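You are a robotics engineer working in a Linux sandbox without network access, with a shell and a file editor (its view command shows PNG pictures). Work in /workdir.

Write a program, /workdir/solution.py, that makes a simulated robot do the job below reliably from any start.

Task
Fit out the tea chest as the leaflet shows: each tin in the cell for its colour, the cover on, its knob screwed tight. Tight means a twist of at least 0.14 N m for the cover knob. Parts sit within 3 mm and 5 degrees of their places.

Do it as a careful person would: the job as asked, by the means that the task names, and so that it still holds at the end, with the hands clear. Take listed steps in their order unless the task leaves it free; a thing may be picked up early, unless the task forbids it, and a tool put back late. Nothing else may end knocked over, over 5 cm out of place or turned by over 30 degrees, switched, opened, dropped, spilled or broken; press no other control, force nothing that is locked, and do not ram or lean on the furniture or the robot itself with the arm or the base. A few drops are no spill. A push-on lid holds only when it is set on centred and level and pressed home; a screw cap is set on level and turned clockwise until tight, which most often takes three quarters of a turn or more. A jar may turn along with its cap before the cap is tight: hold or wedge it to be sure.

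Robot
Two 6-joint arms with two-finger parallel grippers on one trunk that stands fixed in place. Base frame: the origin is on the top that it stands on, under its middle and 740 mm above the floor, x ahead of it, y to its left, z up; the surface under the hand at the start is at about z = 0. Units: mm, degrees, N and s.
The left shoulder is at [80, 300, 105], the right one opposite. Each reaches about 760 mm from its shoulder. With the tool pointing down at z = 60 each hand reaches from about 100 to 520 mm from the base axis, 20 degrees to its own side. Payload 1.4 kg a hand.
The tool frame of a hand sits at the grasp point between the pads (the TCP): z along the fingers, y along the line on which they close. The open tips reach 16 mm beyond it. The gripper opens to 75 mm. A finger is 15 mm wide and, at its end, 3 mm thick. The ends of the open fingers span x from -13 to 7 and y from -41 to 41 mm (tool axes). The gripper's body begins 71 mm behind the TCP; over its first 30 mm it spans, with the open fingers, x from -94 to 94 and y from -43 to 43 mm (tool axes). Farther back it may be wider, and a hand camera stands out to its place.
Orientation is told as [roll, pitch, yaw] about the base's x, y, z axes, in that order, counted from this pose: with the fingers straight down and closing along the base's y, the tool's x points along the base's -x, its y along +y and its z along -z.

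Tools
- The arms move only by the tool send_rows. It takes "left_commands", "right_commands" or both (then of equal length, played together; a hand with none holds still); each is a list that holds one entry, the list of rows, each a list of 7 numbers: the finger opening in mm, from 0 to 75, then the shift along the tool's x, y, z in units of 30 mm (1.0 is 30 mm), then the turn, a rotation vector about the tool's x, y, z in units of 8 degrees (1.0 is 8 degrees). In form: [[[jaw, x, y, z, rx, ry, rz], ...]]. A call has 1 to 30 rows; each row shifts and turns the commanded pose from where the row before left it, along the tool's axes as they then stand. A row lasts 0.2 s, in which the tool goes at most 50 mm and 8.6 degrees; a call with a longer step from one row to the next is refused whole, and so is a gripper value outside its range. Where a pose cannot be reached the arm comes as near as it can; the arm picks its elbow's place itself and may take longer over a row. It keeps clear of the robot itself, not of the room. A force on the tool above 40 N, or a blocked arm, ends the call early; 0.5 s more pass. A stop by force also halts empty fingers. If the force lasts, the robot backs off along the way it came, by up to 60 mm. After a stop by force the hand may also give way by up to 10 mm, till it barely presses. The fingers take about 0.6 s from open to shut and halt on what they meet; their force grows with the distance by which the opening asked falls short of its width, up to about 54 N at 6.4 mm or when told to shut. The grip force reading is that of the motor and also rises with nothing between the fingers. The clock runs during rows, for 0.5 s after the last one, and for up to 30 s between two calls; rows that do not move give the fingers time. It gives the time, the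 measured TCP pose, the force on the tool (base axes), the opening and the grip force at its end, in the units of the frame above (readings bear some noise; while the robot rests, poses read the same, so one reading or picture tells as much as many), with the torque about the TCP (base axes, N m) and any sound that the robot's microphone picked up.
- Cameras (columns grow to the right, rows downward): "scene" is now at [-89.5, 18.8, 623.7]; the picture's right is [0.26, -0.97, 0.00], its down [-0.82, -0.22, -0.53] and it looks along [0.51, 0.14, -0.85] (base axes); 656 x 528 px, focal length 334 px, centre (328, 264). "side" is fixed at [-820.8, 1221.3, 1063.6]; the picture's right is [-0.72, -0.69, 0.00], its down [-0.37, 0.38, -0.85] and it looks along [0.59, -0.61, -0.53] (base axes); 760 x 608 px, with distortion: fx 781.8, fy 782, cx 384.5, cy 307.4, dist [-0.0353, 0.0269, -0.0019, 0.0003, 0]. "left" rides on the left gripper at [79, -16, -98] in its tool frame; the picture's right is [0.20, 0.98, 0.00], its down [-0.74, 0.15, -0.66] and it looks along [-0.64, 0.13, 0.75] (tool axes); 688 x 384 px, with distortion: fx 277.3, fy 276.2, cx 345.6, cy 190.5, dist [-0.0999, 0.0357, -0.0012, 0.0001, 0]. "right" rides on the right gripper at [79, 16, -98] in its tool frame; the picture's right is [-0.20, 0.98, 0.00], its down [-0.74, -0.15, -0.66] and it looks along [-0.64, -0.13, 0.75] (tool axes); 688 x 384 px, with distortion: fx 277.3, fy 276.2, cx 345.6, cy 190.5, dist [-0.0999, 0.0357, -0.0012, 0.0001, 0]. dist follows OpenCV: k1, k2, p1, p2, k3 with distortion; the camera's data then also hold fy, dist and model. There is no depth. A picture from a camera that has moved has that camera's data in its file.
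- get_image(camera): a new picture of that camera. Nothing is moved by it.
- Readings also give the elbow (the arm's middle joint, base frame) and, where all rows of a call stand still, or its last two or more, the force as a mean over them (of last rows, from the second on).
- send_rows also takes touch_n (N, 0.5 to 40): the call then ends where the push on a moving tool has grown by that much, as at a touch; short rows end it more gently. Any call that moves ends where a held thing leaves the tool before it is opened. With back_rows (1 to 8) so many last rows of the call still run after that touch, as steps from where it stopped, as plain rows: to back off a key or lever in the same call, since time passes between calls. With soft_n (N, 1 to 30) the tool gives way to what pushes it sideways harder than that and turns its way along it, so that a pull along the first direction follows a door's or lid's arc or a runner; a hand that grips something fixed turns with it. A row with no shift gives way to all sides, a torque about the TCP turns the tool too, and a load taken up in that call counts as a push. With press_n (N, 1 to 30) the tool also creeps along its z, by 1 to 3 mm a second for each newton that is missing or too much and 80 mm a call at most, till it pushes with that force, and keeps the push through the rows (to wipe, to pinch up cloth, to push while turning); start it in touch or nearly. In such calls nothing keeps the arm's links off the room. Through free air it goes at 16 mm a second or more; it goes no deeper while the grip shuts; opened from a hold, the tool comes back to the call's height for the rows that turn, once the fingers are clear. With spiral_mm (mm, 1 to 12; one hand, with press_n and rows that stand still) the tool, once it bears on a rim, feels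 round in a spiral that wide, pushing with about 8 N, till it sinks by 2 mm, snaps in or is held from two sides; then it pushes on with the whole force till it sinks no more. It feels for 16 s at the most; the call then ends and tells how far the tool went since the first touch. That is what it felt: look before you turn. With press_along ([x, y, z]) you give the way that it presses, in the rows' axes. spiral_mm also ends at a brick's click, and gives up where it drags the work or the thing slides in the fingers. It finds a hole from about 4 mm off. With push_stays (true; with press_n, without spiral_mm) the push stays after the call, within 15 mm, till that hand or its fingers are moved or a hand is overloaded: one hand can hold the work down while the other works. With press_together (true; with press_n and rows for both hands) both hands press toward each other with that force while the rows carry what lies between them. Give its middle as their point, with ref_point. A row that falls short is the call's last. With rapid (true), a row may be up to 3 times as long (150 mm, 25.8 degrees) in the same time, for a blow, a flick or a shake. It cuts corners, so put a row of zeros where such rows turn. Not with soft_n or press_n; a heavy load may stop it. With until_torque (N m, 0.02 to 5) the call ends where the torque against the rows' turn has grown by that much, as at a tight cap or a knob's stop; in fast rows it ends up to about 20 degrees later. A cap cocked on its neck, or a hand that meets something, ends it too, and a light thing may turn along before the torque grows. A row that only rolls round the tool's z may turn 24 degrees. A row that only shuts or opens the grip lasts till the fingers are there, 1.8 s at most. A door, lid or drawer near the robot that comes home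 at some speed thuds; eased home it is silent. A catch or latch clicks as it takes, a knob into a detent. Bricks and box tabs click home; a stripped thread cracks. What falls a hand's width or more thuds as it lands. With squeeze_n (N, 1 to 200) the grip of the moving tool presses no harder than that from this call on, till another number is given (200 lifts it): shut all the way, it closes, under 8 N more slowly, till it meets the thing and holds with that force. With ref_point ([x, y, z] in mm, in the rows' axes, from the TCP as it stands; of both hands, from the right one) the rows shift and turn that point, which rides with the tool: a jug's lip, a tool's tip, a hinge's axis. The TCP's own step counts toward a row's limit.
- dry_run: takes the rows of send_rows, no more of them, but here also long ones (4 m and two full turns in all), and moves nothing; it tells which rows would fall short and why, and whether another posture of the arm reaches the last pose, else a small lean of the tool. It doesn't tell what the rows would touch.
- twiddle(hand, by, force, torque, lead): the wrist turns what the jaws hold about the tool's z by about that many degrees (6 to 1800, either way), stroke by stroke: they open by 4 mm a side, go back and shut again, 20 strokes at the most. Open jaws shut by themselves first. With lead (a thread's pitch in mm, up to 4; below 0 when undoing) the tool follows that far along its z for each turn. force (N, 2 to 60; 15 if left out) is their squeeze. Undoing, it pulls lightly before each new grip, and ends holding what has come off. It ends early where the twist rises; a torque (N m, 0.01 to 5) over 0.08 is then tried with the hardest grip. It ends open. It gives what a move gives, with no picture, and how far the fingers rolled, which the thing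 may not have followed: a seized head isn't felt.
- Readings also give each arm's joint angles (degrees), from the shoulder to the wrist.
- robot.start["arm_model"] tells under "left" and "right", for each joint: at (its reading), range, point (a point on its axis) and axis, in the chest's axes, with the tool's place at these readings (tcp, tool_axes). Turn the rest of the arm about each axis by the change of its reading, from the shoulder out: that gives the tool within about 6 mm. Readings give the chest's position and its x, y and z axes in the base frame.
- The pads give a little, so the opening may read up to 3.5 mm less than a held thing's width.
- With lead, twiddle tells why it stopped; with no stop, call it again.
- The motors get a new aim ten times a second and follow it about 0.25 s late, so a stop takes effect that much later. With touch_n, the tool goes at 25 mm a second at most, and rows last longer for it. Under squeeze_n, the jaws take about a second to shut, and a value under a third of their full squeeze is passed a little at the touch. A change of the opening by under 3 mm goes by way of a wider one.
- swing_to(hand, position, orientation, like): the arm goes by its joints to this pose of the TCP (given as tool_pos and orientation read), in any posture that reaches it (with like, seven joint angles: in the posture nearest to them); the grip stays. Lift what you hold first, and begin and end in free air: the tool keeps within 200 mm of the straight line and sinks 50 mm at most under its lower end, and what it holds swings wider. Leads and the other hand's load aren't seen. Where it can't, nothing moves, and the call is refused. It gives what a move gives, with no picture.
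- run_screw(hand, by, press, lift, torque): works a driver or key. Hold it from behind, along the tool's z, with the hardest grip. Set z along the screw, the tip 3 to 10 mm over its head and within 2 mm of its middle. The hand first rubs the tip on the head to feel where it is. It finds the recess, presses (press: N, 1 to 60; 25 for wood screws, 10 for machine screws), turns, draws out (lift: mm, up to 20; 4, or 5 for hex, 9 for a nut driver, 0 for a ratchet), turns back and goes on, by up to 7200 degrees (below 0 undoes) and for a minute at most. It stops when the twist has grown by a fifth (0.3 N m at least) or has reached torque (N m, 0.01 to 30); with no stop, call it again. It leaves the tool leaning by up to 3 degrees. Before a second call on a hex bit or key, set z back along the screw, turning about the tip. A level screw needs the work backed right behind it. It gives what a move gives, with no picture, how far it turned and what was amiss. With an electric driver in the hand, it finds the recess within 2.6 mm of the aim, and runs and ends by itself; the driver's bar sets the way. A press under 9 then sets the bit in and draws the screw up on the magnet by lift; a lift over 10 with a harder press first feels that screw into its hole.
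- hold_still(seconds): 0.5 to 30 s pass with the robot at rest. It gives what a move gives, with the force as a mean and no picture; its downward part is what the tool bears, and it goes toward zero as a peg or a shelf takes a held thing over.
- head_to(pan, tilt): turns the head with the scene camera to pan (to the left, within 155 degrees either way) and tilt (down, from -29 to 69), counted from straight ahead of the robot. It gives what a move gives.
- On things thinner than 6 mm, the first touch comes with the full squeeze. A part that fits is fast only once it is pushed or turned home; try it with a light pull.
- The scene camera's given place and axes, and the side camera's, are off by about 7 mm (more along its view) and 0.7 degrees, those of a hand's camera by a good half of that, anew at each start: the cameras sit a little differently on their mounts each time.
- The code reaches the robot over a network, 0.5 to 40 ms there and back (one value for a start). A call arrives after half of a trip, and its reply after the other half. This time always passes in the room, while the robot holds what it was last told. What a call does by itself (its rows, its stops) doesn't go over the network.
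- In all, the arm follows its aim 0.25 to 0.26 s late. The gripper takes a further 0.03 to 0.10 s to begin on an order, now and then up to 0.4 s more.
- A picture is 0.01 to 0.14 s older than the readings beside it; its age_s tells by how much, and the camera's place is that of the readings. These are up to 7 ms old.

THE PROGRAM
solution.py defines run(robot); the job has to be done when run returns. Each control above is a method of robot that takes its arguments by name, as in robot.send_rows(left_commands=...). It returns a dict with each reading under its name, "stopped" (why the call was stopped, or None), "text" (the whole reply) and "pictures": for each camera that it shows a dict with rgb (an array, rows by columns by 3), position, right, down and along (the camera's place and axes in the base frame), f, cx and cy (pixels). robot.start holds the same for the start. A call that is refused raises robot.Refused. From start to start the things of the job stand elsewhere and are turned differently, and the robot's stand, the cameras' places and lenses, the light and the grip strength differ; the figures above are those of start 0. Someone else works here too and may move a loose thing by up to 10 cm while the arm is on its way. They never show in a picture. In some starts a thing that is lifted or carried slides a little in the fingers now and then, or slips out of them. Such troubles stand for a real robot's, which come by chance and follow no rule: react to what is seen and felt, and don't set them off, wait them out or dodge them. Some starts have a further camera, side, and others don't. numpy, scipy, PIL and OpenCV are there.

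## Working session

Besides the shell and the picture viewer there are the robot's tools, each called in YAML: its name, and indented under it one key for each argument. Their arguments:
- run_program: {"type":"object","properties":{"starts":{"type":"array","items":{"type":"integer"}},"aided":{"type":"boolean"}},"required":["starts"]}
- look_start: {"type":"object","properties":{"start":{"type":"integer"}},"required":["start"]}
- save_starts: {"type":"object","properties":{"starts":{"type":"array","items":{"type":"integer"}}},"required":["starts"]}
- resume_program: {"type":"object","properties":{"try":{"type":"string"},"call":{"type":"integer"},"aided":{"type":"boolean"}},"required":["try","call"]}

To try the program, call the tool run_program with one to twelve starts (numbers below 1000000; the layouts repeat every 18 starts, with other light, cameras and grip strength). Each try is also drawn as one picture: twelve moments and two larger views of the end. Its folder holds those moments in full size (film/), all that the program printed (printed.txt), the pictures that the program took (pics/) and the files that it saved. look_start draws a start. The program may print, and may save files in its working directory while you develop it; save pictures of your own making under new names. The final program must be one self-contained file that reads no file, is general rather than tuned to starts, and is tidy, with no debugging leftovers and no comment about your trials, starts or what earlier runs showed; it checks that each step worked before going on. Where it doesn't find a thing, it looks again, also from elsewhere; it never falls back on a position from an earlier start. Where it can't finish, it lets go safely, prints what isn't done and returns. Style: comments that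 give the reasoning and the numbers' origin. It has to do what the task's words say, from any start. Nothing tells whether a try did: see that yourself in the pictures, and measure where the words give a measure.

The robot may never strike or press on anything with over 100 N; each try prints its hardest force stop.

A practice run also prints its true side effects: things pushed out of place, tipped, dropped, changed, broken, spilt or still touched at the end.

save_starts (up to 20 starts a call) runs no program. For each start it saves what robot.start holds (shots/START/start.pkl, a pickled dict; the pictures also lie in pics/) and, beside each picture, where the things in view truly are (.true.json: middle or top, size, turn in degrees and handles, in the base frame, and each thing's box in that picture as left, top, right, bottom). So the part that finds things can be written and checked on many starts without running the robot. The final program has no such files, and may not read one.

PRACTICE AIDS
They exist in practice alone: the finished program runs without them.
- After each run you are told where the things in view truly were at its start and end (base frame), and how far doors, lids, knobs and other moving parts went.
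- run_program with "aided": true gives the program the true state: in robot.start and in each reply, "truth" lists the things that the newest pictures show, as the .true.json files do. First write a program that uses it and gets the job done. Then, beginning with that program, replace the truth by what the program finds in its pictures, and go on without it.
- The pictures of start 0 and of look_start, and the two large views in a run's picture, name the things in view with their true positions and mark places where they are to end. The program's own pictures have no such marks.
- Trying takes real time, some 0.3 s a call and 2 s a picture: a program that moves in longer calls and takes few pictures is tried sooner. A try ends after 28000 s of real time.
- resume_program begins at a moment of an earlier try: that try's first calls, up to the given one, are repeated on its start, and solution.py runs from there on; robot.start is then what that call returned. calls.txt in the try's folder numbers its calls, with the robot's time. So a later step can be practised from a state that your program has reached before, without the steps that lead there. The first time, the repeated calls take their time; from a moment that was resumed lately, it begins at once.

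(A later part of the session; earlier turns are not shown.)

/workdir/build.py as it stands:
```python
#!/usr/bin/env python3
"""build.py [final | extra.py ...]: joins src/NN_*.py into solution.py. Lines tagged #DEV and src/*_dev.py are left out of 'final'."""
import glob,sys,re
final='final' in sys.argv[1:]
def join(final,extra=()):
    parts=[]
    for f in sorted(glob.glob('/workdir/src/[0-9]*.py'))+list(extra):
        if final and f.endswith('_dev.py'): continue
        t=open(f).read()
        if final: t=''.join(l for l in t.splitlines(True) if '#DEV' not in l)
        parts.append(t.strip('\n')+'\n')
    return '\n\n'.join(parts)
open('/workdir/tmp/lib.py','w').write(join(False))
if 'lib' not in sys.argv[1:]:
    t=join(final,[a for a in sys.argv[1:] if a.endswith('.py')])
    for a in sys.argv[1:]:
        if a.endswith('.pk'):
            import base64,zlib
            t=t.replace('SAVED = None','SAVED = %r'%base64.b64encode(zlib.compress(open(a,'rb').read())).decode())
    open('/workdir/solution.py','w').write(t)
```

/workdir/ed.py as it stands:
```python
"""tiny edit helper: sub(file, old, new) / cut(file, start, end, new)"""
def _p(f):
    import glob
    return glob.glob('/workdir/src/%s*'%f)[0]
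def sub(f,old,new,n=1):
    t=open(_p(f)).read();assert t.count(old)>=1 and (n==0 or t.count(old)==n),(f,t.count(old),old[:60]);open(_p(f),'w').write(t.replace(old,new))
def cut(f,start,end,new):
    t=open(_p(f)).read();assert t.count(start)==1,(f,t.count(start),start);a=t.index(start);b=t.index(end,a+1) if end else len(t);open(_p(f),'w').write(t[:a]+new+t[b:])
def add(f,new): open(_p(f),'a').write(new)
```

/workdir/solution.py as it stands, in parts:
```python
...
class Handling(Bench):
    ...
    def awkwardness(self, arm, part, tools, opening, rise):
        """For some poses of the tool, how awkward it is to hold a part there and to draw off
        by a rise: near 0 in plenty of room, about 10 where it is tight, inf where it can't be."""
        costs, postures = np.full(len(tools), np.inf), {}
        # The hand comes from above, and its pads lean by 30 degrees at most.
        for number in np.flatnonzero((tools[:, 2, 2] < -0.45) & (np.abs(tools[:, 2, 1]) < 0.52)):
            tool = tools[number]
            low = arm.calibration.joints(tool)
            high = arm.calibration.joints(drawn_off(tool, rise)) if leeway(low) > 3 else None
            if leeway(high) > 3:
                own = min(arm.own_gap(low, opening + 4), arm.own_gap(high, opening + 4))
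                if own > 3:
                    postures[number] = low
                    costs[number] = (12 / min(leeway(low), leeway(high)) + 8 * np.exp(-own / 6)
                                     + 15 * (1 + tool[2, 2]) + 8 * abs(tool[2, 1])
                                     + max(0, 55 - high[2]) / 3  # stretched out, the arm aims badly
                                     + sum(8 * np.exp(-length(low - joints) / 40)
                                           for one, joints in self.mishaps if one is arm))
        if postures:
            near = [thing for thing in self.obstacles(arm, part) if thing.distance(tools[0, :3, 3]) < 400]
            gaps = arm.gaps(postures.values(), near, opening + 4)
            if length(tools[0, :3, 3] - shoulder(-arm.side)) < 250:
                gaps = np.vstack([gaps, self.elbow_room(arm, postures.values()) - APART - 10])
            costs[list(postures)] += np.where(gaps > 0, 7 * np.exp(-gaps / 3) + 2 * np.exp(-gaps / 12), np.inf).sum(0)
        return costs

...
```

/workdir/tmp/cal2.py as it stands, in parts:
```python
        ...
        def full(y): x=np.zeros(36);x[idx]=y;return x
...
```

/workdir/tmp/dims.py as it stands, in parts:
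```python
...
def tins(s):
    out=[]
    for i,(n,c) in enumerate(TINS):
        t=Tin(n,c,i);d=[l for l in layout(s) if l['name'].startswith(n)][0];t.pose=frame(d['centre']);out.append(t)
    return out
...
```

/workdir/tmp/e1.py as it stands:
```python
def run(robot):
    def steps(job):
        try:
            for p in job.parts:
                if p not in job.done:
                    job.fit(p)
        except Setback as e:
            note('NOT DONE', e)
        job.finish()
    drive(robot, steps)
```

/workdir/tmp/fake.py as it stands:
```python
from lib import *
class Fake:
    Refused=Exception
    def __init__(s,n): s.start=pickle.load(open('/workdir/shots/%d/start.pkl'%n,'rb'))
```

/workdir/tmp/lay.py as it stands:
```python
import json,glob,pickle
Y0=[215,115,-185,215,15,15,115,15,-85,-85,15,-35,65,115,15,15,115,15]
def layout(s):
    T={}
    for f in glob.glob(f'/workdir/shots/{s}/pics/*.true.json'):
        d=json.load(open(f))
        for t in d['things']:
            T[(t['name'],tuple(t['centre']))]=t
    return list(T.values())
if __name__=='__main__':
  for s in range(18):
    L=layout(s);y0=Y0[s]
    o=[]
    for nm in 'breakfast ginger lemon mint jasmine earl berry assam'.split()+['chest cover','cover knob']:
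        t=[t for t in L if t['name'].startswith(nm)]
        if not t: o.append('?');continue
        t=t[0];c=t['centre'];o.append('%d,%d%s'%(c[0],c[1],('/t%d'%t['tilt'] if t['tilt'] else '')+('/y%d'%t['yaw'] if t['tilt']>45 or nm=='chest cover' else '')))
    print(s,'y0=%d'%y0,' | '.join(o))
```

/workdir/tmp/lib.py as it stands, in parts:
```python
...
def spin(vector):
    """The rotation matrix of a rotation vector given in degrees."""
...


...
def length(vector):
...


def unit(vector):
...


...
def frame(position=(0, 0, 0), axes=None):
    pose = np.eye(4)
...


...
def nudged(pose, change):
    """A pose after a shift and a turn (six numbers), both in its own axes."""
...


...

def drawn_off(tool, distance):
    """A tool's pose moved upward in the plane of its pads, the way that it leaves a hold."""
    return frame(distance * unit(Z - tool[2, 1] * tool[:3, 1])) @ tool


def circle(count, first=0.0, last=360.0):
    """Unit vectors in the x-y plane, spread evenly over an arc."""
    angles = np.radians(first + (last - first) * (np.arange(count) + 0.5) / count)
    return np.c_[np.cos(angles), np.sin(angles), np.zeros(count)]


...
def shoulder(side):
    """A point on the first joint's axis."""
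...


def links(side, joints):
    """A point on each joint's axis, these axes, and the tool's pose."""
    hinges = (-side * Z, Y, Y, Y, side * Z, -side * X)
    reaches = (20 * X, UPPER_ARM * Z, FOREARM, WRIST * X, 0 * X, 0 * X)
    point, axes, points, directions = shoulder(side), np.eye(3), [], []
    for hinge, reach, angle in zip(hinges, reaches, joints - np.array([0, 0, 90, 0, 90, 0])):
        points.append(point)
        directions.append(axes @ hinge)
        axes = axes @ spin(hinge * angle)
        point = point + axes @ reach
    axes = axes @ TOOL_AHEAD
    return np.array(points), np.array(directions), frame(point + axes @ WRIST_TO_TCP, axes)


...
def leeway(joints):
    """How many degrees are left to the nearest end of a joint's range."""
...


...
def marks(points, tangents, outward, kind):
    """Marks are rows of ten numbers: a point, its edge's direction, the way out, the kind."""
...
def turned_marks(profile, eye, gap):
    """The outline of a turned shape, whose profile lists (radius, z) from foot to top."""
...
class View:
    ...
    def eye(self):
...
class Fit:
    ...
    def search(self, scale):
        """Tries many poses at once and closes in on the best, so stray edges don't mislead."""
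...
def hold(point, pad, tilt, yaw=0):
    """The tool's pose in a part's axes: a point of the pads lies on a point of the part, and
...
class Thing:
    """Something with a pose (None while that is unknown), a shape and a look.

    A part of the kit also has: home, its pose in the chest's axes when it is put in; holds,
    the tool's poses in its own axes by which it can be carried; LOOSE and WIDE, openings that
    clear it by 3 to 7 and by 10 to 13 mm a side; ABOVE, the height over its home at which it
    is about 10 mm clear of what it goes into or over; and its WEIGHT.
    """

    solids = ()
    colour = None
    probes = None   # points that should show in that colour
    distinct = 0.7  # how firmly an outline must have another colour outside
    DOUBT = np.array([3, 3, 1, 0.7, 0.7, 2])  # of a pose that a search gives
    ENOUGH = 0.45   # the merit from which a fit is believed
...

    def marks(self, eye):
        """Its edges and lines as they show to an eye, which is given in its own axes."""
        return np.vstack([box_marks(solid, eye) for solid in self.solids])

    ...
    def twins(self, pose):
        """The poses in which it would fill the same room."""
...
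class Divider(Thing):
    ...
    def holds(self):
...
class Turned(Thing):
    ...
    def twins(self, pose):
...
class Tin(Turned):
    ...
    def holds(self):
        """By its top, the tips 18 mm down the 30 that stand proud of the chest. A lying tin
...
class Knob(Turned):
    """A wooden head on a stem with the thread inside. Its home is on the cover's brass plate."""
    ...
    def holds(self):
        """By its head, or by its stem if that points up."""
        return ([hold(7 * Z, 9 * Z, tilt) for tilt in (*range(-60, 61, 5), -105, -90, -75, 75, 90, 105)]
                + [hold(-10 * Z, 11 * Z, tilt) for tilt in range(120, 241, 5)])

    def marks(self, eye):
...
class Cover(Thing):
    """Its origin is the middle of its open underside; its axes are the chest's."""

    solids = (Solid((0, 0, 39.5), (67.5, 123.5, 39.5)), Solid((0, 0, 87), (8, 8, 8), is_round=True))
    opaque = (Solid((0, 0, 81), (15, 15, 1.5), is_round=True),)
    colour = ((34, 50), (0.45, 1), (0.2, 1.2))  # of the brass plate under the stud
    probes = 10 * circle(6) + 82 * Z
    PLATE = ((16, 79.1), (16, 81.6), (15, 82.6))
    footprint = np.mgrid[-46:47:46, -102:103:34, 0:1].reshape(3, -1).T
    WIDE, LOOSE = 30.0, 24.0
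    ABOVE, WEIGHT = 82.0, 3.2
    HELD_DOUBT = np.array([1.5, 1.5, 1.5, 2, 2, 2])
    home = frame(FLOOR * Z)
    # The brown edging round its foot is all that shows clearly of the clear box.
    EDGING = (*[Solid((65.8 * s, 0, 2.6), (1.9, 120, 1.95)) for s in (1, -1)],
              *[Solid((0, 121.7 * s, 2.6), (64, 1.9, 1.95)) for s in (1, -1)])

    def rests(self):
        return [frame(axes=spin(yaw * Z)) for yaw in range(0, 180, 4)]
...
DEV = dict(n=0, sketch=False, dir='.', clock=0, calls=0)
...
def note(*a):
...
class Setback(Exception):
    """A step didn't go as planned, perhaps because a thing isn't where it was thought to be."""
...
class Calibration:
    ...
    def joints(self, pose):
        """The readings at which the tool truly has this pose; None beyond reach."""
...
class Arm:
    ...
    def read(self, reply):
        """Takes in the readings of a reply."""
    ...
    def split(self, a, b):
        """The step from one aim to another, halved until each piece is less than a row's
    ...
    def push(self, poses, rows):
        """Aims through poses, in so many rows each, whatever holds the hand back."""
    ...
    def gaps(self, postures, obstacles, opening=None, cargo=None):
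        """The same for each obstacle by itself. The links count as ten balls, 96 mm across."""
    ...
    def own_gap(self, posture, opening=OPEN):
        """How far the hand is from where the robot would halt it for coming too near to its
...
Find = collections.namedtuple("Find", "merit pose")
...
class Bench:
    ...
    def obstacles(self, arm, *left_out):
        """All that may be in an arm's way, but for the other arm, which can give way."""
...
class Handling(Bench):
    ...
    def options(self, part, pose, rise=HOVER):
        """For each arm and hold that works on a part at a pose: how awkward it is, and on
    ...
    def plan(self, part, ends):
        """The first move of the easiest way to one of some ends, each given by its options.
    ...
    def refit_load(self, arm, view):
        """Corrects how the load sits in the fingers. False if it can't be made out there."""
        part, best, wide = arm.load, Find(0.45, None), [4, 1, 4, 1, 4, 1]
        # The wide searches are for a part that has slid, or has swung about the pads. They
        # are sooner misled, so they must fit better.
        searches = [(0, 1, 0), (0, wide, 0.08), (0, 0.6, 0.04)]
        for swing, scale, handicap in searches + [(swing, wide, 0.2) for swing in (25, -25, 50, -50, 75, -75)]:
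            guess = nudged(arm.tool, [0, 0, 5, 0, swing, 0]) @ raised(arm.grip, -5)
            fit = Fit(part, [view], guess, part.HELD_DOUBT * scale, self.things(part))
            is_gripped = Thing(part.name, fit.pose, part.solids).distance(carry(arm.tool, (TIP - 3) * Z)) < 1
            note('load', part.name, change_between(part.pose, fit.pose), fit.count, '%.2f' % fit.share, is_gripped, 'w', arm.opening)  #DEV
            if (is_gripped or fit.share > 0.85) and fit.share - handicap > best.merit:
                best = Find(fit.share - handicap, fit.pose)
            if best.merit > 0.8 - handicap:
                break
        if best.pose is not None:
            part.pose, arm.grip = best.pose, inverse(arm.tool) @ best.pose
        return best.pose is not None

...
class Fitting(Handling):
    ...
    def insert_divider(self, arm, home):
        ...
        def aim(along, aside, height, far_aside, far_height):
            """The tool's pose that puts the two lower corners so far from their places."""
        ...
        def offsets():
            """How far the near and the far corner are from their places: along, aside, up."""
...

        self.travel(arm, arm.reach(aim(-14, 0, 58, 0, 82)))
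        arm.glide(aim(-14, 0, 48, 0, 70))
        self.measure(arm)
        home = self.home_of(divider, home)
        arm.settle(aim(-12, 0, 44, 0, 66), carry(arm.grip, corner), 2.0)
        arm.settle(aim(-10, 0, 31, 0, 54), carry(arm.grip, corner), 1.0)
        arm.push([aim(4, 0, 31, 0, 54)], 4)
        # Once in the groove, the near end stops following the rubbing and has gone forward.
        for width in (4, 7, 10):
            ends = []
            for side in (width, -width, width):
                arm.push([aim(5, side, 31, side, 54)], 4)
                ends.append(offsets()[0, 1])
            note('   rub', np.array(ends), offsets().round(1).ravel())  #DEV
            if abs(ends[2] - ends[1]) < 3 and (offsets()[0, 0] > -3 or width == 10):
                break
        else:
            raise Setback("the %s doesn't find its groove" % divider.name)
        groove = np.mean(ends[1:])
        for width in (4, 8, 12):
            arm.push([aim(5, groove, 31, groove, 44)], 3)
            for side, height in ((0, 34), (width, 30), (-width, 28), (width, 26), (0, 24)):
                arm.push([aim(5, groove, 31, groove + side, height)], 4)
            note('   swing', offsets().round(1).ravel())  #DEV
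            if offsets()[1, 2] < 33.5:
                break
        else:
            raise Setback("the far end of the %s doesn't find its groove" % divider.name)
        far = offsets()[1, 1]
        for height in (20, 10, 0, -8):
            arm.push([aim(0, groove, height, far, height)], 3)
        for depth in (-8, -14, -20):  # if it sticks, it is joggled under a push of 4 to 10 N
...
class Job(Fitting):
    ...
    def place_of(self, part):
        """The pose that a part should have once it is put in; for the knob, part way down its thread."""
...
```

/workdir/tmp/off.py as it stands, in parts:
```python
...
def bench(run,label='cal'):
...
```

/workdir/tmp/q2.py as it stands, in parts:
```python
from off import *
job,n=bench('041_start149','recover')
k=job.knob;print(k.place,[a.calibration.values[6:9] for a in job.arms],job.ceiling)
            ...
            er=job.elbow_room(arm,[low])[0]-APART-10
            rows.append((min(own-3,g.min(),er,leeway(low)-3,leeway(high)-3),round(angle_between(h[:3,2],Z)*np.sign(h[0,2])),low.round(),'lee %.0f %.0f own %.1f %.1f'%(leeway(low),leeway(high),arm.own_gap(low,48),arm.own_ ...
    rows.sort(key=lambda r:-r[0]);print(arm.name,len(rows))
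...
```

View /workdir/tmp/a.png

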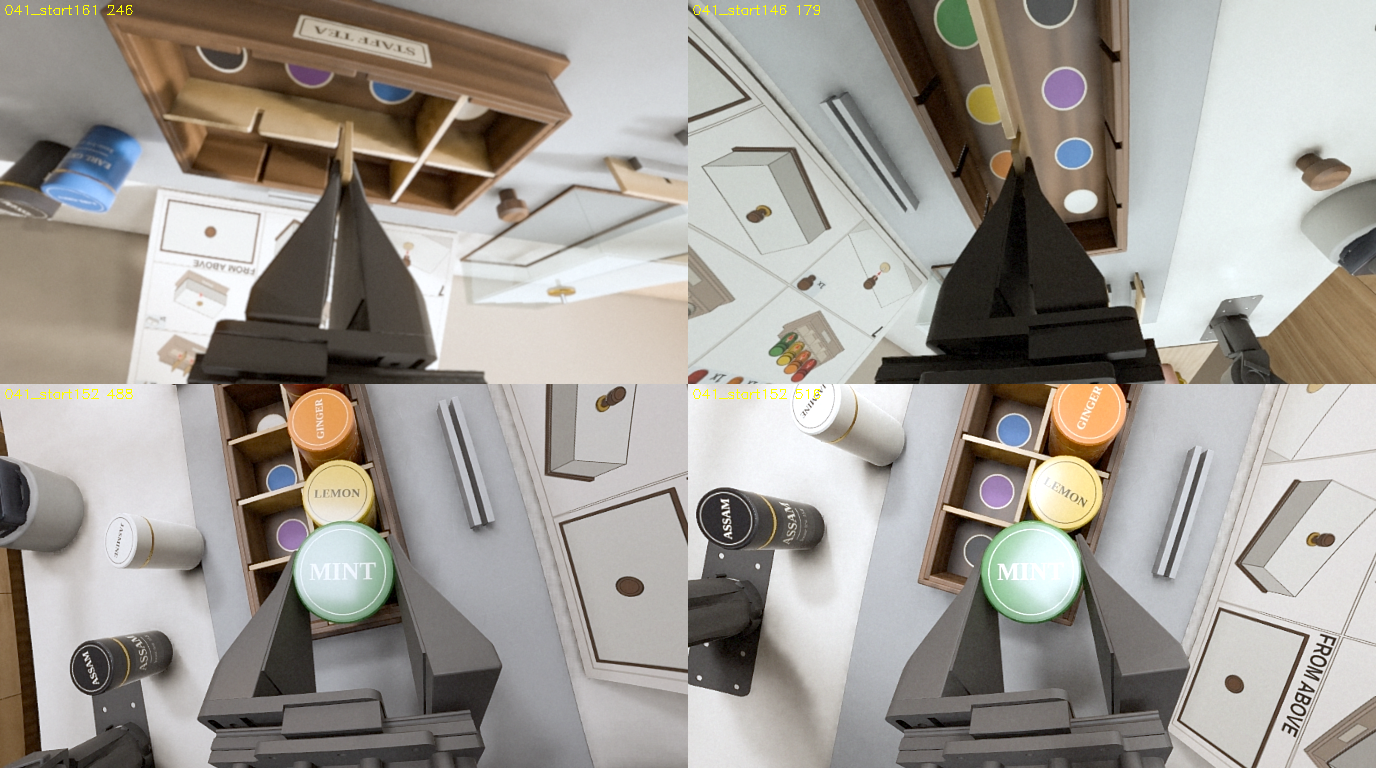

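```bash
cd /workdir && ./rg 041_start152 765 850 170 | grep -v "borne\|CHECKP\|neighb\|lower\|tin\|\] chest" | head -24; grep -E "^(779|780|781|782|815|816|817) " runs/041_start152/moves.txt | sed 's/  */ /g' | cut -c1-170; echo; python3 - <<'EOF'
import glob,re,numpy as np
R=[];L=[]
for f in sorted(glob.glob('/workdir/runs/0[34][135678]*/log.txt')):
    if '031_' in f: continue
    t=open(f).read().splitlines()
    for i,l in enumerate(t):
        if '   rub' in l and i+2<len(t) and 'swing' in t[i+1]:
            n=[float(x) for x in re.findall(r'-?\d+\.\d*',l.split('rub')[1])]
            k=sum('   rub' in x for x in t[i-2:i+1])
            bad=any('SETBACK' in x and ('groove' in x or 'all the way' in x) for x in t[i:i+6])
            R.append((np.mean(n[1:3]),n[2]-n[1],n[3],k,bad))
    last=None
    for l in t:
        m=re.match(r'\[(\d+) \d+\] load ([a-z 0-9]+) \[(.*)\] (\d+) ([\d.]+)',l)
        if m:
            if m[1]!=last: L.append([f.split('/')[-2],m[1],m[2]])
            last=m[1];v=np.array(m[3].split(),float);L[-1].append((float(m[5]),round(float(np.linalg.norm(v[:3]))),round(v[4])))
R=np.array(R);print(len(R),'groove pct',np.percentile(abs(R[:,0]),[50,80,90,95,99]).round(1),'along',np.percentile(R[:,2],[1,10,50,90,99]),'rubs',np.bincount(R[:,3].astype(int)))
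print(R[(R[:,4]>0)|(abs(R[:,0])>1.9)].round(1))
print(len(L))
for l in L:
    if l[3][0]<0.62 or (len(l)>4 and l[4][0]-0.08>l[3][0]): print(*l)
EOF
```

```text
[769 1112] plan cover 41 6.9 left home tilt 35 [-1. 5. 99.] [7. 29. 77. 45. 100. 17.] [49. 24. 81. 45. 70. -25.]
[774 1119] refit cover [-7.8 -5.2 0.6 0.4 -0.7 1. ] 89 merit 0.70 share 0.70 exposed 0.57 lines 0 [0.7]
[777 1121] refit cover [0.7 0.8 0.2 -0. 0.3 -0.1] 85 merit 0.68 share 0.68 exposed 0.56 lines 0 [0.68]
[778 1122] settled 0 [0.62 0.3 1.51] [-0.07 -0.5 -0.15]
[779 1124] at hold [-1.4 -0.6 -1.8 0. -0.3 0.1] 30.0
[780 1125] settled 0 [-0.53 0.31 -1.36] [-0.12 0.31 0.05]
[781 1126] gripped 27.9 [-0.2 -0. -0.2 -0. 0. -0. ]
[782 1127] REPLY send_rows stopped in row 3 (left hand): the held thing left the tool; the commanded pose is now the measured one {'stopped in row 3 (left hand)': 'the he
[782 1127] SETBACK the cover has slipped out of the fingers [([534.0, 247.0, 55.0], 4.0, 3)]
[796 1146] spot cover ('0.58', array([534., 260., 0.]), array([0.05, -0.01, 1. ]))
[804 1156] spot cover ('0.61', array([533., 260., 1.]), array([0.05, -0.01, 1. ]))
[804 1156] plan cover 40 7.0 left home tilt 35 [-1. 5. 99.] [8. 30. 75. 46. 101. 19.] [49. 24. 81. 45. 70. -25.]
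[809 1163] refit cover [1.4 -1.4 1.1 0.6 -0.5 0.1] 90 merit 0.70 share 0.70 exposed 0.58 lines 0 [0.7]
[813 1166] settled 3 [-0.15 -0.65 1.57] [0.3 -0.68 0.02]
[814 1168] at hold [-1.3 0.1 -1.8 0.3 -0.2 -0.2] 30.0
[815 1169] settled 0 [-0.09 -0.67 -1.74] [0.26 0.17 -0.09]
[816 1170] gripped 27.9 [0.1 -0.5 0. -0. -0. 0.1]
[817 1171] REPLY send_rows stopped in row 3 (left hand): the held thing left the tool; the commanded pose is now the measured one {'stopped in row 3 (left hand)': 'the he
[817 1171] SETBACK the cover has slipped out of the fingers [([535.0, 247.0, 55.0], 4.0, 3)]
[831 1188] spot cover ('0.52', array([536., 260., 1.]), array([0.02, -0.01, 1. ]))
[839 1200] spot cover ('0.60', array([534., 257., 1.]), array([0.05, -0.01, 1. ]))
[847 1212] spot cover ('0.24', array([587., 461., 0.]), array([-0.02, -0.03, 1. ]))
[847 1212] plan cover 39 12.9 left home tilt 40 [-4. 5. 99.] [13. 37. 65. 58. 121. 51.] [53. 17. 93. 31. 90. 4.]
779 l at [535.2 258.2 103.4] q [ 8. 31. 73. 47. 102. 19.] lag [-0.2 -0.49 0.52 -0.35 -0.43 -0.26] F [ 3.4 -0.9 2. ] M [0.01 0.01 0.03] w 30.0
780 l at [535.2 258.4 102.5] q [ 8. 31. 74. 47. 102. 19.] lag [-0.18 1.04 0.35 0.11 -0.53 0.25] F [-2.6 -0.3 3.7] M [-0.05 -0.05 0.01] w 30.0
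781 l at [535.3 258.5 102.7] q [ 8. 31. 73. 47. 102. 19.] lag [-0.17 1.02 0.45 0.03 -0.53 0.25] F [-2.5 -0.2 1.3] M [ 0.1 -0.01 0.05] w 27.9
782 l at [545.9 257.9 121.5] q [ 8. 31. 70. 48. 102. 19.] lag [ 0.33 0.52 -6.1 5.95 -0.38 0.58] F [ 2.6 -0.5 1.4] M [0. 0.08 0.02] w 0.0
815 l at [535.5 259.3 102.9] q [ 8. 31. 73. 48. 101. 19.] lag [ 0.14 1.08 0.43 -0.07 0.57 -0.08] F [0.2 0. 2.9] M [-0.03 0.03 -0.01] w 30.6
816 l at [535.6 258.8 102.8] q [ 8. 31. 73. 48. 101. 19.] lag [ 0.05 1.06 0.44 -0.04 0.47 -0.08] F [-1.5 0.4 2.2] M [-0.09 -0.02 -0.05] w 27.9
817 l at [546.1 258.3 120.5] q [ 8. 31. 70. 48. 102. 20.] lag [ 0.11 0.53 -6.1 5.84 0.2 0.46] F [ 1.1 -0.1 0.2] M [0.05 0.06 0.03] w 0.0

98 groove pct [0.4 0.6 0.8 0.9 2.3] along [-2.806 -1.2   -0.5    0.5    2.836] rubs [ 0 90  6  2]
[[ 3.   1.9 -0.4  1.   1. ]
 [ 2.3  1.7 -3.   1.   1. ]]
526
033_start22 276 short divider 3 (0.59, 20, -6)
035_start49 433 lemon tin (0.58, 3, 0) (0.39, 20, -4) (0.57, 2, 0)
035_start50 385 ginger tin (0.71, 4, 2) (0.9, 14, 3)
035_start51 365 ginger tin (0.61, 2, -1) (0.68, 2, -3) (0.65, 2, 0)
036_start62 388 ginger tin (0.32, 5, 1) (0.41, 24, 19) (0.33, 4, 2)
036_start62 394 ginger tin (0.32, 3, 4) (0.39, 13, 30) (0.25, 4, 3)
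036_start62 651 mint tin (0.69, 3, -2) (0.85, 7, -11)
036_start70 236 short divider 2 (0.71, 1, 1) (0.79, 2, 2) (0.75, 1, 1)
036_start70 765 cover (0.3, 3, -6) (0.89, 14, 4) (0.17, 2, -2)
036_start70 767 cover (0.3, 2, -5) (0.93, 14, 4) (0.26, 1, -4)
036_start70 771 cover (0.28, 3, -5) (0.95, 14, 4) (0.26, 2, -3)
036_start70 773 cover (0.26, 1, -4) (0.74, 14, 4) (0.21, 2, 1)
036_start70 777 cover (0.27, 3, -5) (0.94, 14, 4) (0.27, 1, -3)
038_start91 530 lemon tin (0.57, 1, 0) (0.47, 21, -3) (0.55, 1, 0) (0.61, 14, -7) (0.45, 9, 13) (0.45, 4, -25) (0.37, 28, 57) (0.41, 36, -78) (0.27, 35, 72)
038_start92 507 earl grey tin (0.41, 2, 2) (0.83, 28, 7)
041_start152 572 mint tin (0.74, 1, 1) (0.84, 1, 4)
041_start161 246 short divider 2 (0.52, 3, -2) (0.5, 9, -5) (0.5, 3, 1) (0.77, 25, -33) (0.44, 13, 22) (0.68, 33, -57) (0.81, 28, 57)
041_start161 249 short divider 2 (0.67, 1, -1) (0.82, 6, 2)
```

```bash
cd /workdir && cat > tmp/x.py <<'EOF'
from ed import *
sub('40','''    WIDE, LOOSE = 30.0, 24.0
''','''    WIDE = LOOSE = 24.0  # less than the plate's 32 mm, so that the tips can't take that for the stud
''')
sub('40','''    clear it by 3 to 7 and by 10 to 13 mm a side; ABOVE, the height over its home at which it
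''','''    clear it by about 6 and 12 mm a side; ABOVE, the height over its home at which it
''')
sub('40','''        """By its head, or by its stem if that points up."""
        return ([hold(7 * Z, 9 * Z, tilt) for tilt in (*range(-60, 61, 5), -105, -90, -75, 75, 90, 105)]
                + [hold(-10 * Z, 11 * Z, tilt) for tilt in range(120, 241, 5)])
''','''        """By its head, or by its stem if that points up. Close to an arm's foot, only the far
        edge of the pads gets at it."""
        return ([hold(7 * Z, 9 * Z, tilt) for tilt in (*range(-60, 61, 5), -105, -90, -75, 75, 90, 105)]
                + [hold(-10 * Z, 11 * Z, tilt) for tilt in range(120, 241, 5)]
                + [hold(height * Z, (-8, 0, 10), turn + tilt)
                   for height, turn in ((7, 0), (-10, 180)) for tilt in range(-45, -10, 5)])

    def frailty(self, hold):
        return 4.0 * (abs(hold[0, 3]) > 10)
''')
cut('70','''        part, best, wide = arm.load, Find(0.45, None), [4, 1, 4, 1, 4, 1]''','''            guess = nudged(arm.tool''','''        part, best, wide = arm.load, Find(0.45, None), [4, 1, 4, 1, 4, 1]
        # The wide searches are for a part that has slid, or, if it is round and nothing else
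        # fits, has swung about the pads. They are sooner misled, so they must fit better.
        searches = [(0, 1, 0), (0, wide, 0.08), (0, 0.6, 0.04)]
        swings = [(swing, wide, 0.2) for swing in (30, -30, 55, -55, 80, -80) if isinstance(part, Turned)]
        for number, (swing, scale, handicap) in enumerate(searches + swings):
            if number == len(searches) and best.pose is not None:
                break
''')
sub('80','''        # Once in the groove, the near end stops following the rubbing and has gone forward.
        for width in (4, 7, 10):
            ends = []
            for side in (width, -width, width):
                arm.push([aim(5, side, 31, side, 54)], 4)
                ends.append(offsets()[0, 1])
            note('   rub', np.array(ends), offsets().round(1).ravel())  #DEV
            if abs(ends[2] - ends[1]) < 3 and (offsets()[0, 0] > -3 or width == 10):
                break
        else:
            raise Setback("the %s doesn't find its groove" % divider.name)
        groove = np.mean(ends[1:])
        for width in (4, 8, 12):
            arm.push([aim(5, groove, 31, groove, 44)], 3)
            for side, height in ((0, 34), (width, 30), (-width, 28), (width, 26), (0, 24)):
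                arm.push([aim(5, groove, 31, groove + side, height)], 4)
''','''        # Once in the groove, the near end stops following the rubbing. Friction alone can hold
        # it against a slight rubbing, so then it must also be where the picture has the groove.
        for width, forward in ((4, 5), (7, 7), (10, 9)):
            ends = []
            for side in (width, -width, width):
                arm.push([aim(forward, side, 31, side, 54)], 4)
                ends.append(offsets()[0, 1])
            note('   rub', np.array(ends), offsets().round(1).ravel())  #DEV
            groove = np.mean(ends[1:])
            if abs(ends[2] - ends[1]) < 3 and (offsets()[0, 0] > -3 and abs(groove) < 1.6 or width == 10):
                break
        else:
            raise Setback("the %s doesn't find its groove" % divider.name)
        for width in (4, 8, 12):
            arm.push([aim(forward, groove, 31, groove, 44)], 3)
            for side, height in ((0, 34), (width, 30), (-width, 28), (width, 26), (0, 24)):
                arm.push([aim(forward, groove, 31, groove + side, height)], 4)
''')
EOF
PYTHONPATH=. python3 tmp/x.py && ./build.py lib && cd tmp && OMP_NUM_THREADS=1 python3 q2.py | head -12; OMP_NUM_THREADS=1 python3 - <<'EOF'
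from lib import *
k=Knob('k');H=k.holds();print([round(h[0,3],1) for h in H]);print([k.frailty(h) for h in H].count(4))
EOF
```

```text
[137.38 273.97  15.91] [array([13.09, 11.7 , -1.22]), array([ 5.83, 13.89, -0.12])] False
left 57
  -1.2 -35 [ -1.   5. 138.  70.  80.  12.] lee 18 8 own 4.9 3.5 arm -1.2 elbow 363.5
  -1.2 -30 [ -0.  -1. 140.  69.  81.  14.] lee 19 9 own 6.7 1.8 arm -1.1 elbow 356.6
  -1.2 -40 [ -2.  11. 136.  71.  80.  10.] lee 17 7 own 3.5 4.6 arm -1.2 elbow 371.7
  -2.3 -20 [  8. -11. 142.  67.  84.  13.] lee 21 10 own 0.7 2.9 arm 1.0 elbow 351.8
  -3.2 -15 [ 10. -17. 144.  67.  85.  15.] lee 21 11 own 1.5 0.2 arm -3.2 elbow 353.1
  -3.7 -25 [  1.  -6. 141.  68.  82.  15.] lee 20 10 own 8.4 -0.7 arm -1.0 elbow 351.4
  -3.8 -40 [ -9.   9. 138.  70.  78.  13.] lee 18 8 own 10.0 0.7 arm -3.8 elbow 376.4
  -3.9 -25 [  7.  -5. 140.  68.  83.  12.] lee 20 10 own -0.9 1.0 arm 2.6 elbow 352.7
  -4.7 -35 [ -8.   4. 140.  69.  79.  15.] lee 19 8 own 11.6 -1.7 arm -3.8 elbow 365.4
right 33
[np.float64(-7.8), np.float64(-7.4), np.float64(-6.9), np.float64(-6.4), np.float64(-5.8), np.float64(-5.2), np.float64(-4.5), np.float64(-3.8), np.float64(-3.1), np.float64(-2.3), np.float64(-1.6), np.float64(-0.8), np.float64(0.0), np.float64(0.8), np.float64(1.6), np.float64(2.3), np.float64(3.1), np.float64(3.8), np.float64(4.5), np.float64(5.2), np.float64(5.8), np.float64(6.4), np.float64(6.9), np.float64(7.4), np.float64(7.8), np.float64(-8.7), np.float64(-9.0), np.float64(-8.7), np.float64(8.7), np.float64(9.0), np.float64(8.7), np.float64(9.5), np.float64(9.0), np.float64(8.4), np.float64(7.8), np.float64(7.1), np.float64(6.3), np.float64(5.5), np.float64(4.6), np.float64(3.8), np.float64(2.8), np.float64(1.9), np.float64(1.0), np.float64(0.0), np.float64(-1.0), np.float64(-1.9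), np.float64(-2.8), np.float64(-3.8), np.float64(-4.6), np.float64(-5.5), np.float64(-6.3), np.float64(-7.1), np.float64(-7.8), np.float64(-8.4), np.float64(-9.0), np.float64(-9.5), np.float64(-1.4), np.float64(-0.3), np.float64(0.8), np.float64(1.9), np.float64(3.0), np.float64(4.1), np.float64(5.1), np.float64(1.4), np.float64(0.3), np.float64(-0.8), np.float64(-1.9), np.float64(-3.0), np.float64(-4.1), np.float64(-5.1)]
0
```

```bash
cd /workdir/tmp && cat > q3.py <<'EOF'
from off import *
job,n=bench('041_start149','recover')
k=job.knob;arm=job.arms[0];print(arm.calibration.values[:6])
ob=job.obstacles(arm,k)
for name,pose,hs,ops in (('upside',k.pose,lambda p,t:hold(-10*Z,p,180+t),(48,34)),('upright',frame(k.place),lambda p,t:hold(7*Z,p,t),(48,44))):
  for pad in ((0,0,11),(3,0,12)):
    for op in ops:
        rows=[]
        for t in range(-60,1,5):
            for yaw in range(0,360,5):
                tool=pose@frame(axes=spin(yaw*Z))@hs(pad,t)
                low=arm.calibration.joints(tool);high=arm.calibration.joints(drawn_off(tool,38))
                if min(leeway(low),leeway(high))<3: continue
                a,b=arm.own_gap(low,op),arm.own_gap(high,op)
                if min(a,b)<0: continue
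                g=arm.gaps([low],ob,op)[:,0]
                rows.append((min(a,b),t,yaw,'%.1f %.1f'%(a,b),low.round(),'foot %.1f top %.1f'%(g[-3],g[ob.index(job.worktop)])))
        rows.sort(key=lambda r:-r[0]);print(name,pad,op,sum(r[0]>3 for r in rows))
        for r in rows[:3]: print('   ',*r[1:])
EOF
OMP_NUM_THREADS=1 python3 q3.py
```

```text
[0.27 0.03 0.39 1.17 0.21 1.83]
upside (0, 0, 11) 48 9
    -55 340 5.8 4.4 [-11.  26. 133.  74.  76.   8.] foot -3.6 top -16.8
    -45 345 5.3 4.3 [ -6.  16. 135.  72.  78.  10.] foot -2.5 top 2.5
    -60 335 6.4 4.1 [-15.  31. 132.  75.  75.   7.] foot -4.4 top -26.0
upside (0, 0, 11) 34 21
    -55 335 7.6 6.7 [-14.  25. 134.  73.  75.   9.] foot 1.4 top -16.7
    -50 340 6.8 6.6 [-10.  21. 134.  73.  77.  10.] foot 1.8 top -7.2
    -40 345 6.7 6.5 [ -5.  10. 137.  71.  79.  12.] foot 2.3 top 12.6
upside (3, 0, 12) 48 19
    -50 340 7.1 6.3 [-10.  21. 134.  73.  77.   9.] foot -1.8 top -8.9
    -40 345 6.7 5.8 [ -6.  11. 136.  71.  79.  11.] foot -0.3 top 11.4
    -55 335 8.0 5.6 [-15.  26. 133.  73.  75.   9.] foot -3.0 top -18.6
upside (3, 0, 12) 34 29
    -50 335 9.4 8.6 [-14.  21. 135.  72.  76.  10.] foot 2.7 top -8.8
    -45 340 8.3 8.8 [-10.  16. 136.  71.  77.  11.] foot 3.4 top 1.2
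    -55 330 9.7 8.2 [-19.  25. 134.  73.  74.  10.] foot 2.3 top -18.5
upright (0, 0, 11) 48 12
    -55 210 6.4 4.8 [-13.  27. 133.  73.  76.   8.] foot -4.2 top -19.8
    -45 205 6.3 4.8 [ -8.  16. 136.  71.  78.  10.] foot -3.3 top -0.4
    -60 215 6.8 4.5 [-17.  31. 133.  74.  74.   7.] foot -4.8 top -29.1
upright (0, 0, 11) 44 13
    -45 205 6.3 5.7 [ -8.  16. 136.  71.  78.  10.] foot -1.8 top -0.4
    -50 210 7.6 5.3 [-13.  21. 135.  72.  76.  10.] foot -2.7 top -10.3
    -55 215 8.2 5.0 [-17.  26. 135.  72.  75.   9.] foot -3.2 top -19.8
upright (3, 0, 12) 48 18
    -50 210 7.8 6.9 [-13.  22. 135.  72.  76.  10.] foot -2.6 top -11.9
    -45 205 6.5 6.5 [ -8.  17. 135.  71.  78.  10.] foot -1.2 top -1.8
    -55 215 8.5 6.4 [-17.  27. 134.  72.  75.   9.] foot -3.6 top -21.7
upright (3, 0, 12) 44 21
    -50 210 7.8 7.1 [-13.  22. 135.  72.  76.  10.] foot -1.0 top -11.9
    -55 215 8.5 7.0 [-17.  27. 134.  72.  75.   9.] foot -1.9 top -21.7
    -40 205 7.9 6.8 [ -8.  11. 137.  70.  78.  12.] foot 0.2 top 8.4
```

```bash
cd /workdir && cat > tmp/x.py <<'EOF'
from ed import *
cut('40','''        """By its head, or by its stem if that points up. Close to''','''    def marks(self, eye):
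        return turned_marks(self.profile, eye, 2.0)''','''        """By its head, or by its stem if that points up."""
        return ([hold(7 * Z, 9 * Z, tilt) for tilt in (*range(-60, 61, 5), -105, -90, -75, 75, 90, 105)]
                + [hold(-10 * Z, (1, 0, 11), tilt) for tilt in range(120, 241, 5)])

    def openings(self, hold):
        narrower = 14 * (hold[2, 3] < -10)  # is the stem than the head
        return self.LOOSE - narrower, self.WIDE - narrower

''')
EOF
PYTHONPATH=. python3 tmp/x.py && ./build.py lib && cd tmp && cat > q4.py <<'EOF'
from off import *
import lib,re
job,n=bench('041_start149','recover');job.mishaps=[]
cal={}
for f in sorted(glob.glob('/workdir/runs/0[34]*/log.txt')):
    m=re.search(r'calibrated left \[([^\]]*)\]',open(f).read())
    if m and len(m[1].split())==22: cal[f.split('start')[1].split('/')[0]]=np.array(m[1].split(),float)
print(len(cal))
arm=job.arms[0];job.arms=[arm,job.arms[1]]
plain=lib.drawn_off
def slanted(tool,distance):
    away=(tool[:3,3]-shoulder(np.sign(tool[1,3])))*[1,1,0]
    way=Z+0.7*np.clip((150-length(away))/40,0,1)*unit(away)
    return frame(distance*unit(way-way@tool[:3,1]*tool[:3,1]))@tool
def best(part,pose):
    b=-99
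    for h in part.holds():
        op=part.openings(h)[0]+4
        if (pose@h)[2,2]>-0.6: continue
        for tw in part.twins(pose):
            tool=tw@h
            if tool[0,0]>-0.3: continue
            low=arm.calibration.joints(tool)
            if leeway(low)<3: continue
            a=arm.own_gap(low,op)
            if a<b: continue
            high=arm.calibration.joints(lib.drawn_off(tool,38))
            if leeway(high)<3: continue
            if arm.gaps([low],[job.worktop],op)[0,0]<1: continue
            b=max(b,min(a,arm.own_gap(high,op)))
    return b
for name,fn in (('plain',plain),('slant',slanted)):
    lib.drawn_off=fn
    for part,rel,ax in ((job.knob,(72,-38,16),spin(180*Y)),(job.tins[0],(81,0,35),np.eye(3))):
        out=[]
        for s,v in list(cal.items())[:30]:
            arm.calibration.values=v
            out.append(best(part,frame(np.array([60+v[6],300+v[7],0])+rel,ax)))
        print(name,part.name,np.sort(out).round().astype(int))
EOF
time OMP_NUM_THREADS=1 python3 q4.py
```

```text
33
plain knob [ 0  1  2  2  3  3  5  5  5 11 11 11 12 13 13 13 13 13 13 14 14 14 15 15 15 20 21 21 22 22]
plain breakfast tin [-12 -12 -11 -10  -9  -9  -7  -6  -5  -4  -3  -2   0   0   0   0   1   1   2   3   4   4   4   4   4   8   9  10  10  11]
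slant knob [10 11 11 11 12 12 14 14 15 16 16 16 17 18 18 18 18 19 19 19 20 20 21 21 22 24 25 25 26 26]
slant breakfast tin [-8 -8 -8 -5 -4 -4 -4 -3 -2  3  3  3  4  4  5  5  5  7  7  8  8  8  8  8  9 13 14 15 15 16]
real	0m21.184s
user	0m21.135s
sys	0m0.032s
```

```bash
cd /workdir && cat > tmp/x.py <<'EOF'
from ed import *
cut('10','def drawn_off(','def circle(','')
sub('20','''def links(side, joints):
''','''def drawn_off(tool, distance):
    """A tool's pose moved the way that it leaves a hold: upward in the plane of its pads, and,
    within 150 mm of an arm's foot, also outward, as the upper arm leans over it there."""
    outward = (tool[:3, 3] - shoulder(1 if tool[1, 3] > 0 else -1)) * [1, 1, 0]
    way = Z + np.interp(length(outward), [110, 150], [0.7, 0]) * unit(outward)
    return frame(distance * unit(way - way @ tool[:3, 1] * tool[:3, 1])) @ tool


def links(side, joints):
''')
EOF
PYTHONPATH=. python3 tmp/x.py && ./build.py lib && cd tmp && cat > q5.py <<'EOF'
from off import *
import lib,re
job,n=bench('041_start149','recover');job.mishaps=[]
cal={}
for f in sorted(glob.glob('/workdir/runs/0[34]*/log.txt')):
    m=re.search(r'calibrated left \[([^\]]*)\]',open(f).read())
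    if m and len(m[1].split())==22: cal[f.split('start')[1].split('/')[0]]=np.array(m[1].split(),float)
arm=job.arms[0];k=job.knob
t=time.time();m=job.plan(k,[job.options(k,job.place_of(k),k.ABOVE)]);print(m.cost,m.goal[:3,3],m.goal[:3,2],time.time()-t)
for part,rel,ax in ((k,(72,-38,16),spin(180*Y)),(k,(72,-38,16),np.eye(3)),(job.tins[0],(96,4,35),np.eye(3))):
    out=[]
    for s,v in list(cal.items())[:33]:
        arm.calibration.values=v;k.pose=None
        o=job.options(part,frame(np.array([60+v[6],300+v[7],0])+rel,ax))
        out.append((round(min([c for c,_ in o.values()],default=99)),len(o)))
    print(part.name,*['%d/%d'%o for o in sorted(out)])
EOF
time OMP_NUM_THREADS=1 python3 q5.py; cd ..; ./rg 041_start158 357 382 170 | grep -v "settled\|CHECKP\|\] chest"; ./rg 041_start152 304 322 170| grep "plan\|refit br"
```

```text
50.8812322639277 [364.17 510.9   16.  ] [ 0.  0. -1.] 26.33402156829834
knob 4/7 4/7 4/7 4/7 4/7 4/7 4/7 4/8 4/8 4/8 4/9 5/6 5/6 5/6 5/6 5/6 5/6 5/6 5/6 5/6 5/6 6/5 6/5 6/5 6/5 6/5 6/6 6/6 7/5 7/5 8/5 9/5 9/5
knob 5/8 5/8 5/8 6/5 6/5 6/7 6/7 6/7 6/7 6/7 6/7 6/8 7/4 7/5 7/5 7/5 7/5 7/5 7/5 7/5 7/6 7/6 7/6 7/6 8/4 8/5 8/5 8/5 9/4 9/5 10/4 10/4 11/4
breakfast tin 2/13 2/13 2/13 2/13 2/13 2/13 2/14 2/17 2/17 2/17 2/17 3/9 3/9 3/9 3/9 3/9 3/9 3/10 3/10 3/10 3/11 4/6 4/8 5/3 5/4 5/4 5/5 5/6 6/3 6/3 7/2 8/1 8/2
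[361 506] refit ginger tin [-3.3 0.7 -3. 0.3 9.6 -0. ] 52 merit 0.60 share 0.60 exposed 1.00 lines 9 [0.6 0.45 0.59 0.53]
[364 508] refit ginger tin [2.3 -2.3 -2.4 -1.1 -15.4 -0.2] 67 merit 0.50 share 0.50 exposed 1.00 lines 3 [0.57 0.5 0.67 0.35]
[364 508] SETBACK the ginger tin lies otherwise than it seemed [([182.0, -285.0, 39.0], -167.0, 13)]
[365 511] plan ginger tin 30 11.3 right home tilt 20 [2. 0. 30.] [37. -14. 138. 72. 105. -49.] [36. 37. 71. 69. 70. 103.]
[370 522] refit ginger tin [-4.9 0.9 9.6 12. 0.7 -0.1] 110 merit 0.85 share 0.85 exposed 1.00 lines 14 [0.85 0.65 0.81 0.43]
[370 522] SETBACK the ginger tin lies otherwise than it seemed [([182.0, -285.0, 39.0], -167.0, 13)]
[371 525] plan ginger tin 18 15.7 right home tilt 20 [2. 0. 30.] [-9. -16. 134. 72. 82. 14.] [36. 37. 71. 69. 70. 103.]
[376 536] refit ginger tin [-2.4 1. -2.9 4.3 4.7 -0.2] 89 merit 0.71 share 0.71 exposed 1.00 lines 8 [0.71 0.53 0.88 0.38]
[379 538] refit ginger tin [0.2 1.3 0.7 1.3 -1.2 0. ] 75 merit 0.57 share 0.57 exposed 1.00 lines 14 [0.57 0.49 0.55 0.34]
[379 538] neighbours True min 0.65 0.84 jas 0.16 0.26 ber 0.98 0.74 ass 0.44 0.91
[382 541] neighbours False jas 0.92 0.84
[306 420] plan breakfast tin 5 10.2 right home tilt 10 [2. 0. 32.] [-12. -20. 137. 74. 87. 20.] [35. 29. 80. 69. 80. 108.]
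[312 431] refit breakfast tin [1.4 0.2 0.9 -0.3 -0.2 -0. ] 67 merit 0.74 share 0.74 exposed 0.69 lines 11 [0.78 0.74 0.68 0.62]
[313 434] plan breakfast tin 6 16.7 right home tilt 5 [2. 0. 32.] [-8. -24. 138. 73. 88. 18.] [37. 30. 76. 72. 85. 110.]
[318 441] refit breakfast tin [-0.6 0.2 -0.5 0.3 0.1 -0. ] 65 merit 0.79 share 0.79 exposed 0.62 lines 12 [0.8 0.79 0.71 0.7 ]
real	1m46.795s
user	1m46.352s
sys	0m0.412s
```

```bash
cd /workdir && cat > tmp/x.py <<'EOF'
from ed import *
sub('70','''        costs, postures = np.full(len(tools), np.inf), {}
''','''        costs, postures = np.full(len(tools), np.inf), {}
        yielded = min(len(self.mishaps), 2)  # mm of the safety margins, given up once a step has gone wrong
''')
sub('70','''                if own > 3:
''','''                if own > 3 - 2 * yielded:
''')
sub('70','''            costs[list(postures)] += np.where(gaps > 0, 7 * np.exp(-gaps / 3) + 2 * np.exp(-gaps / 12), np.inf).sum(0)
''','''            tightness = 7 * np.exp(-gaps / 3) + 2 * np.exp(-gaps / 12)
            costs[list(postures)] += np.where(gaps > -yielded, tightness, np.inf).sum(0)
''')
sub('40','''        narrower = 14 * (hold[2, 3] < -10)  # is the stem than the head
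        return self.LOOSE - narrower, self.WIDE - narrower
''','''        less = 14 * (hold[2, 3] < -10)  # for the stem, which is about that much thinner than the head
        return self.LOOSE - less, self.WIDE - less
''')
EOF
PYTHONPATH=. python3 tmp/x.py && ./build.py tmp/e1.py && python3 -c "import ast;ast.parse(open('solution.py').read())"
```

```text
(no output)
```

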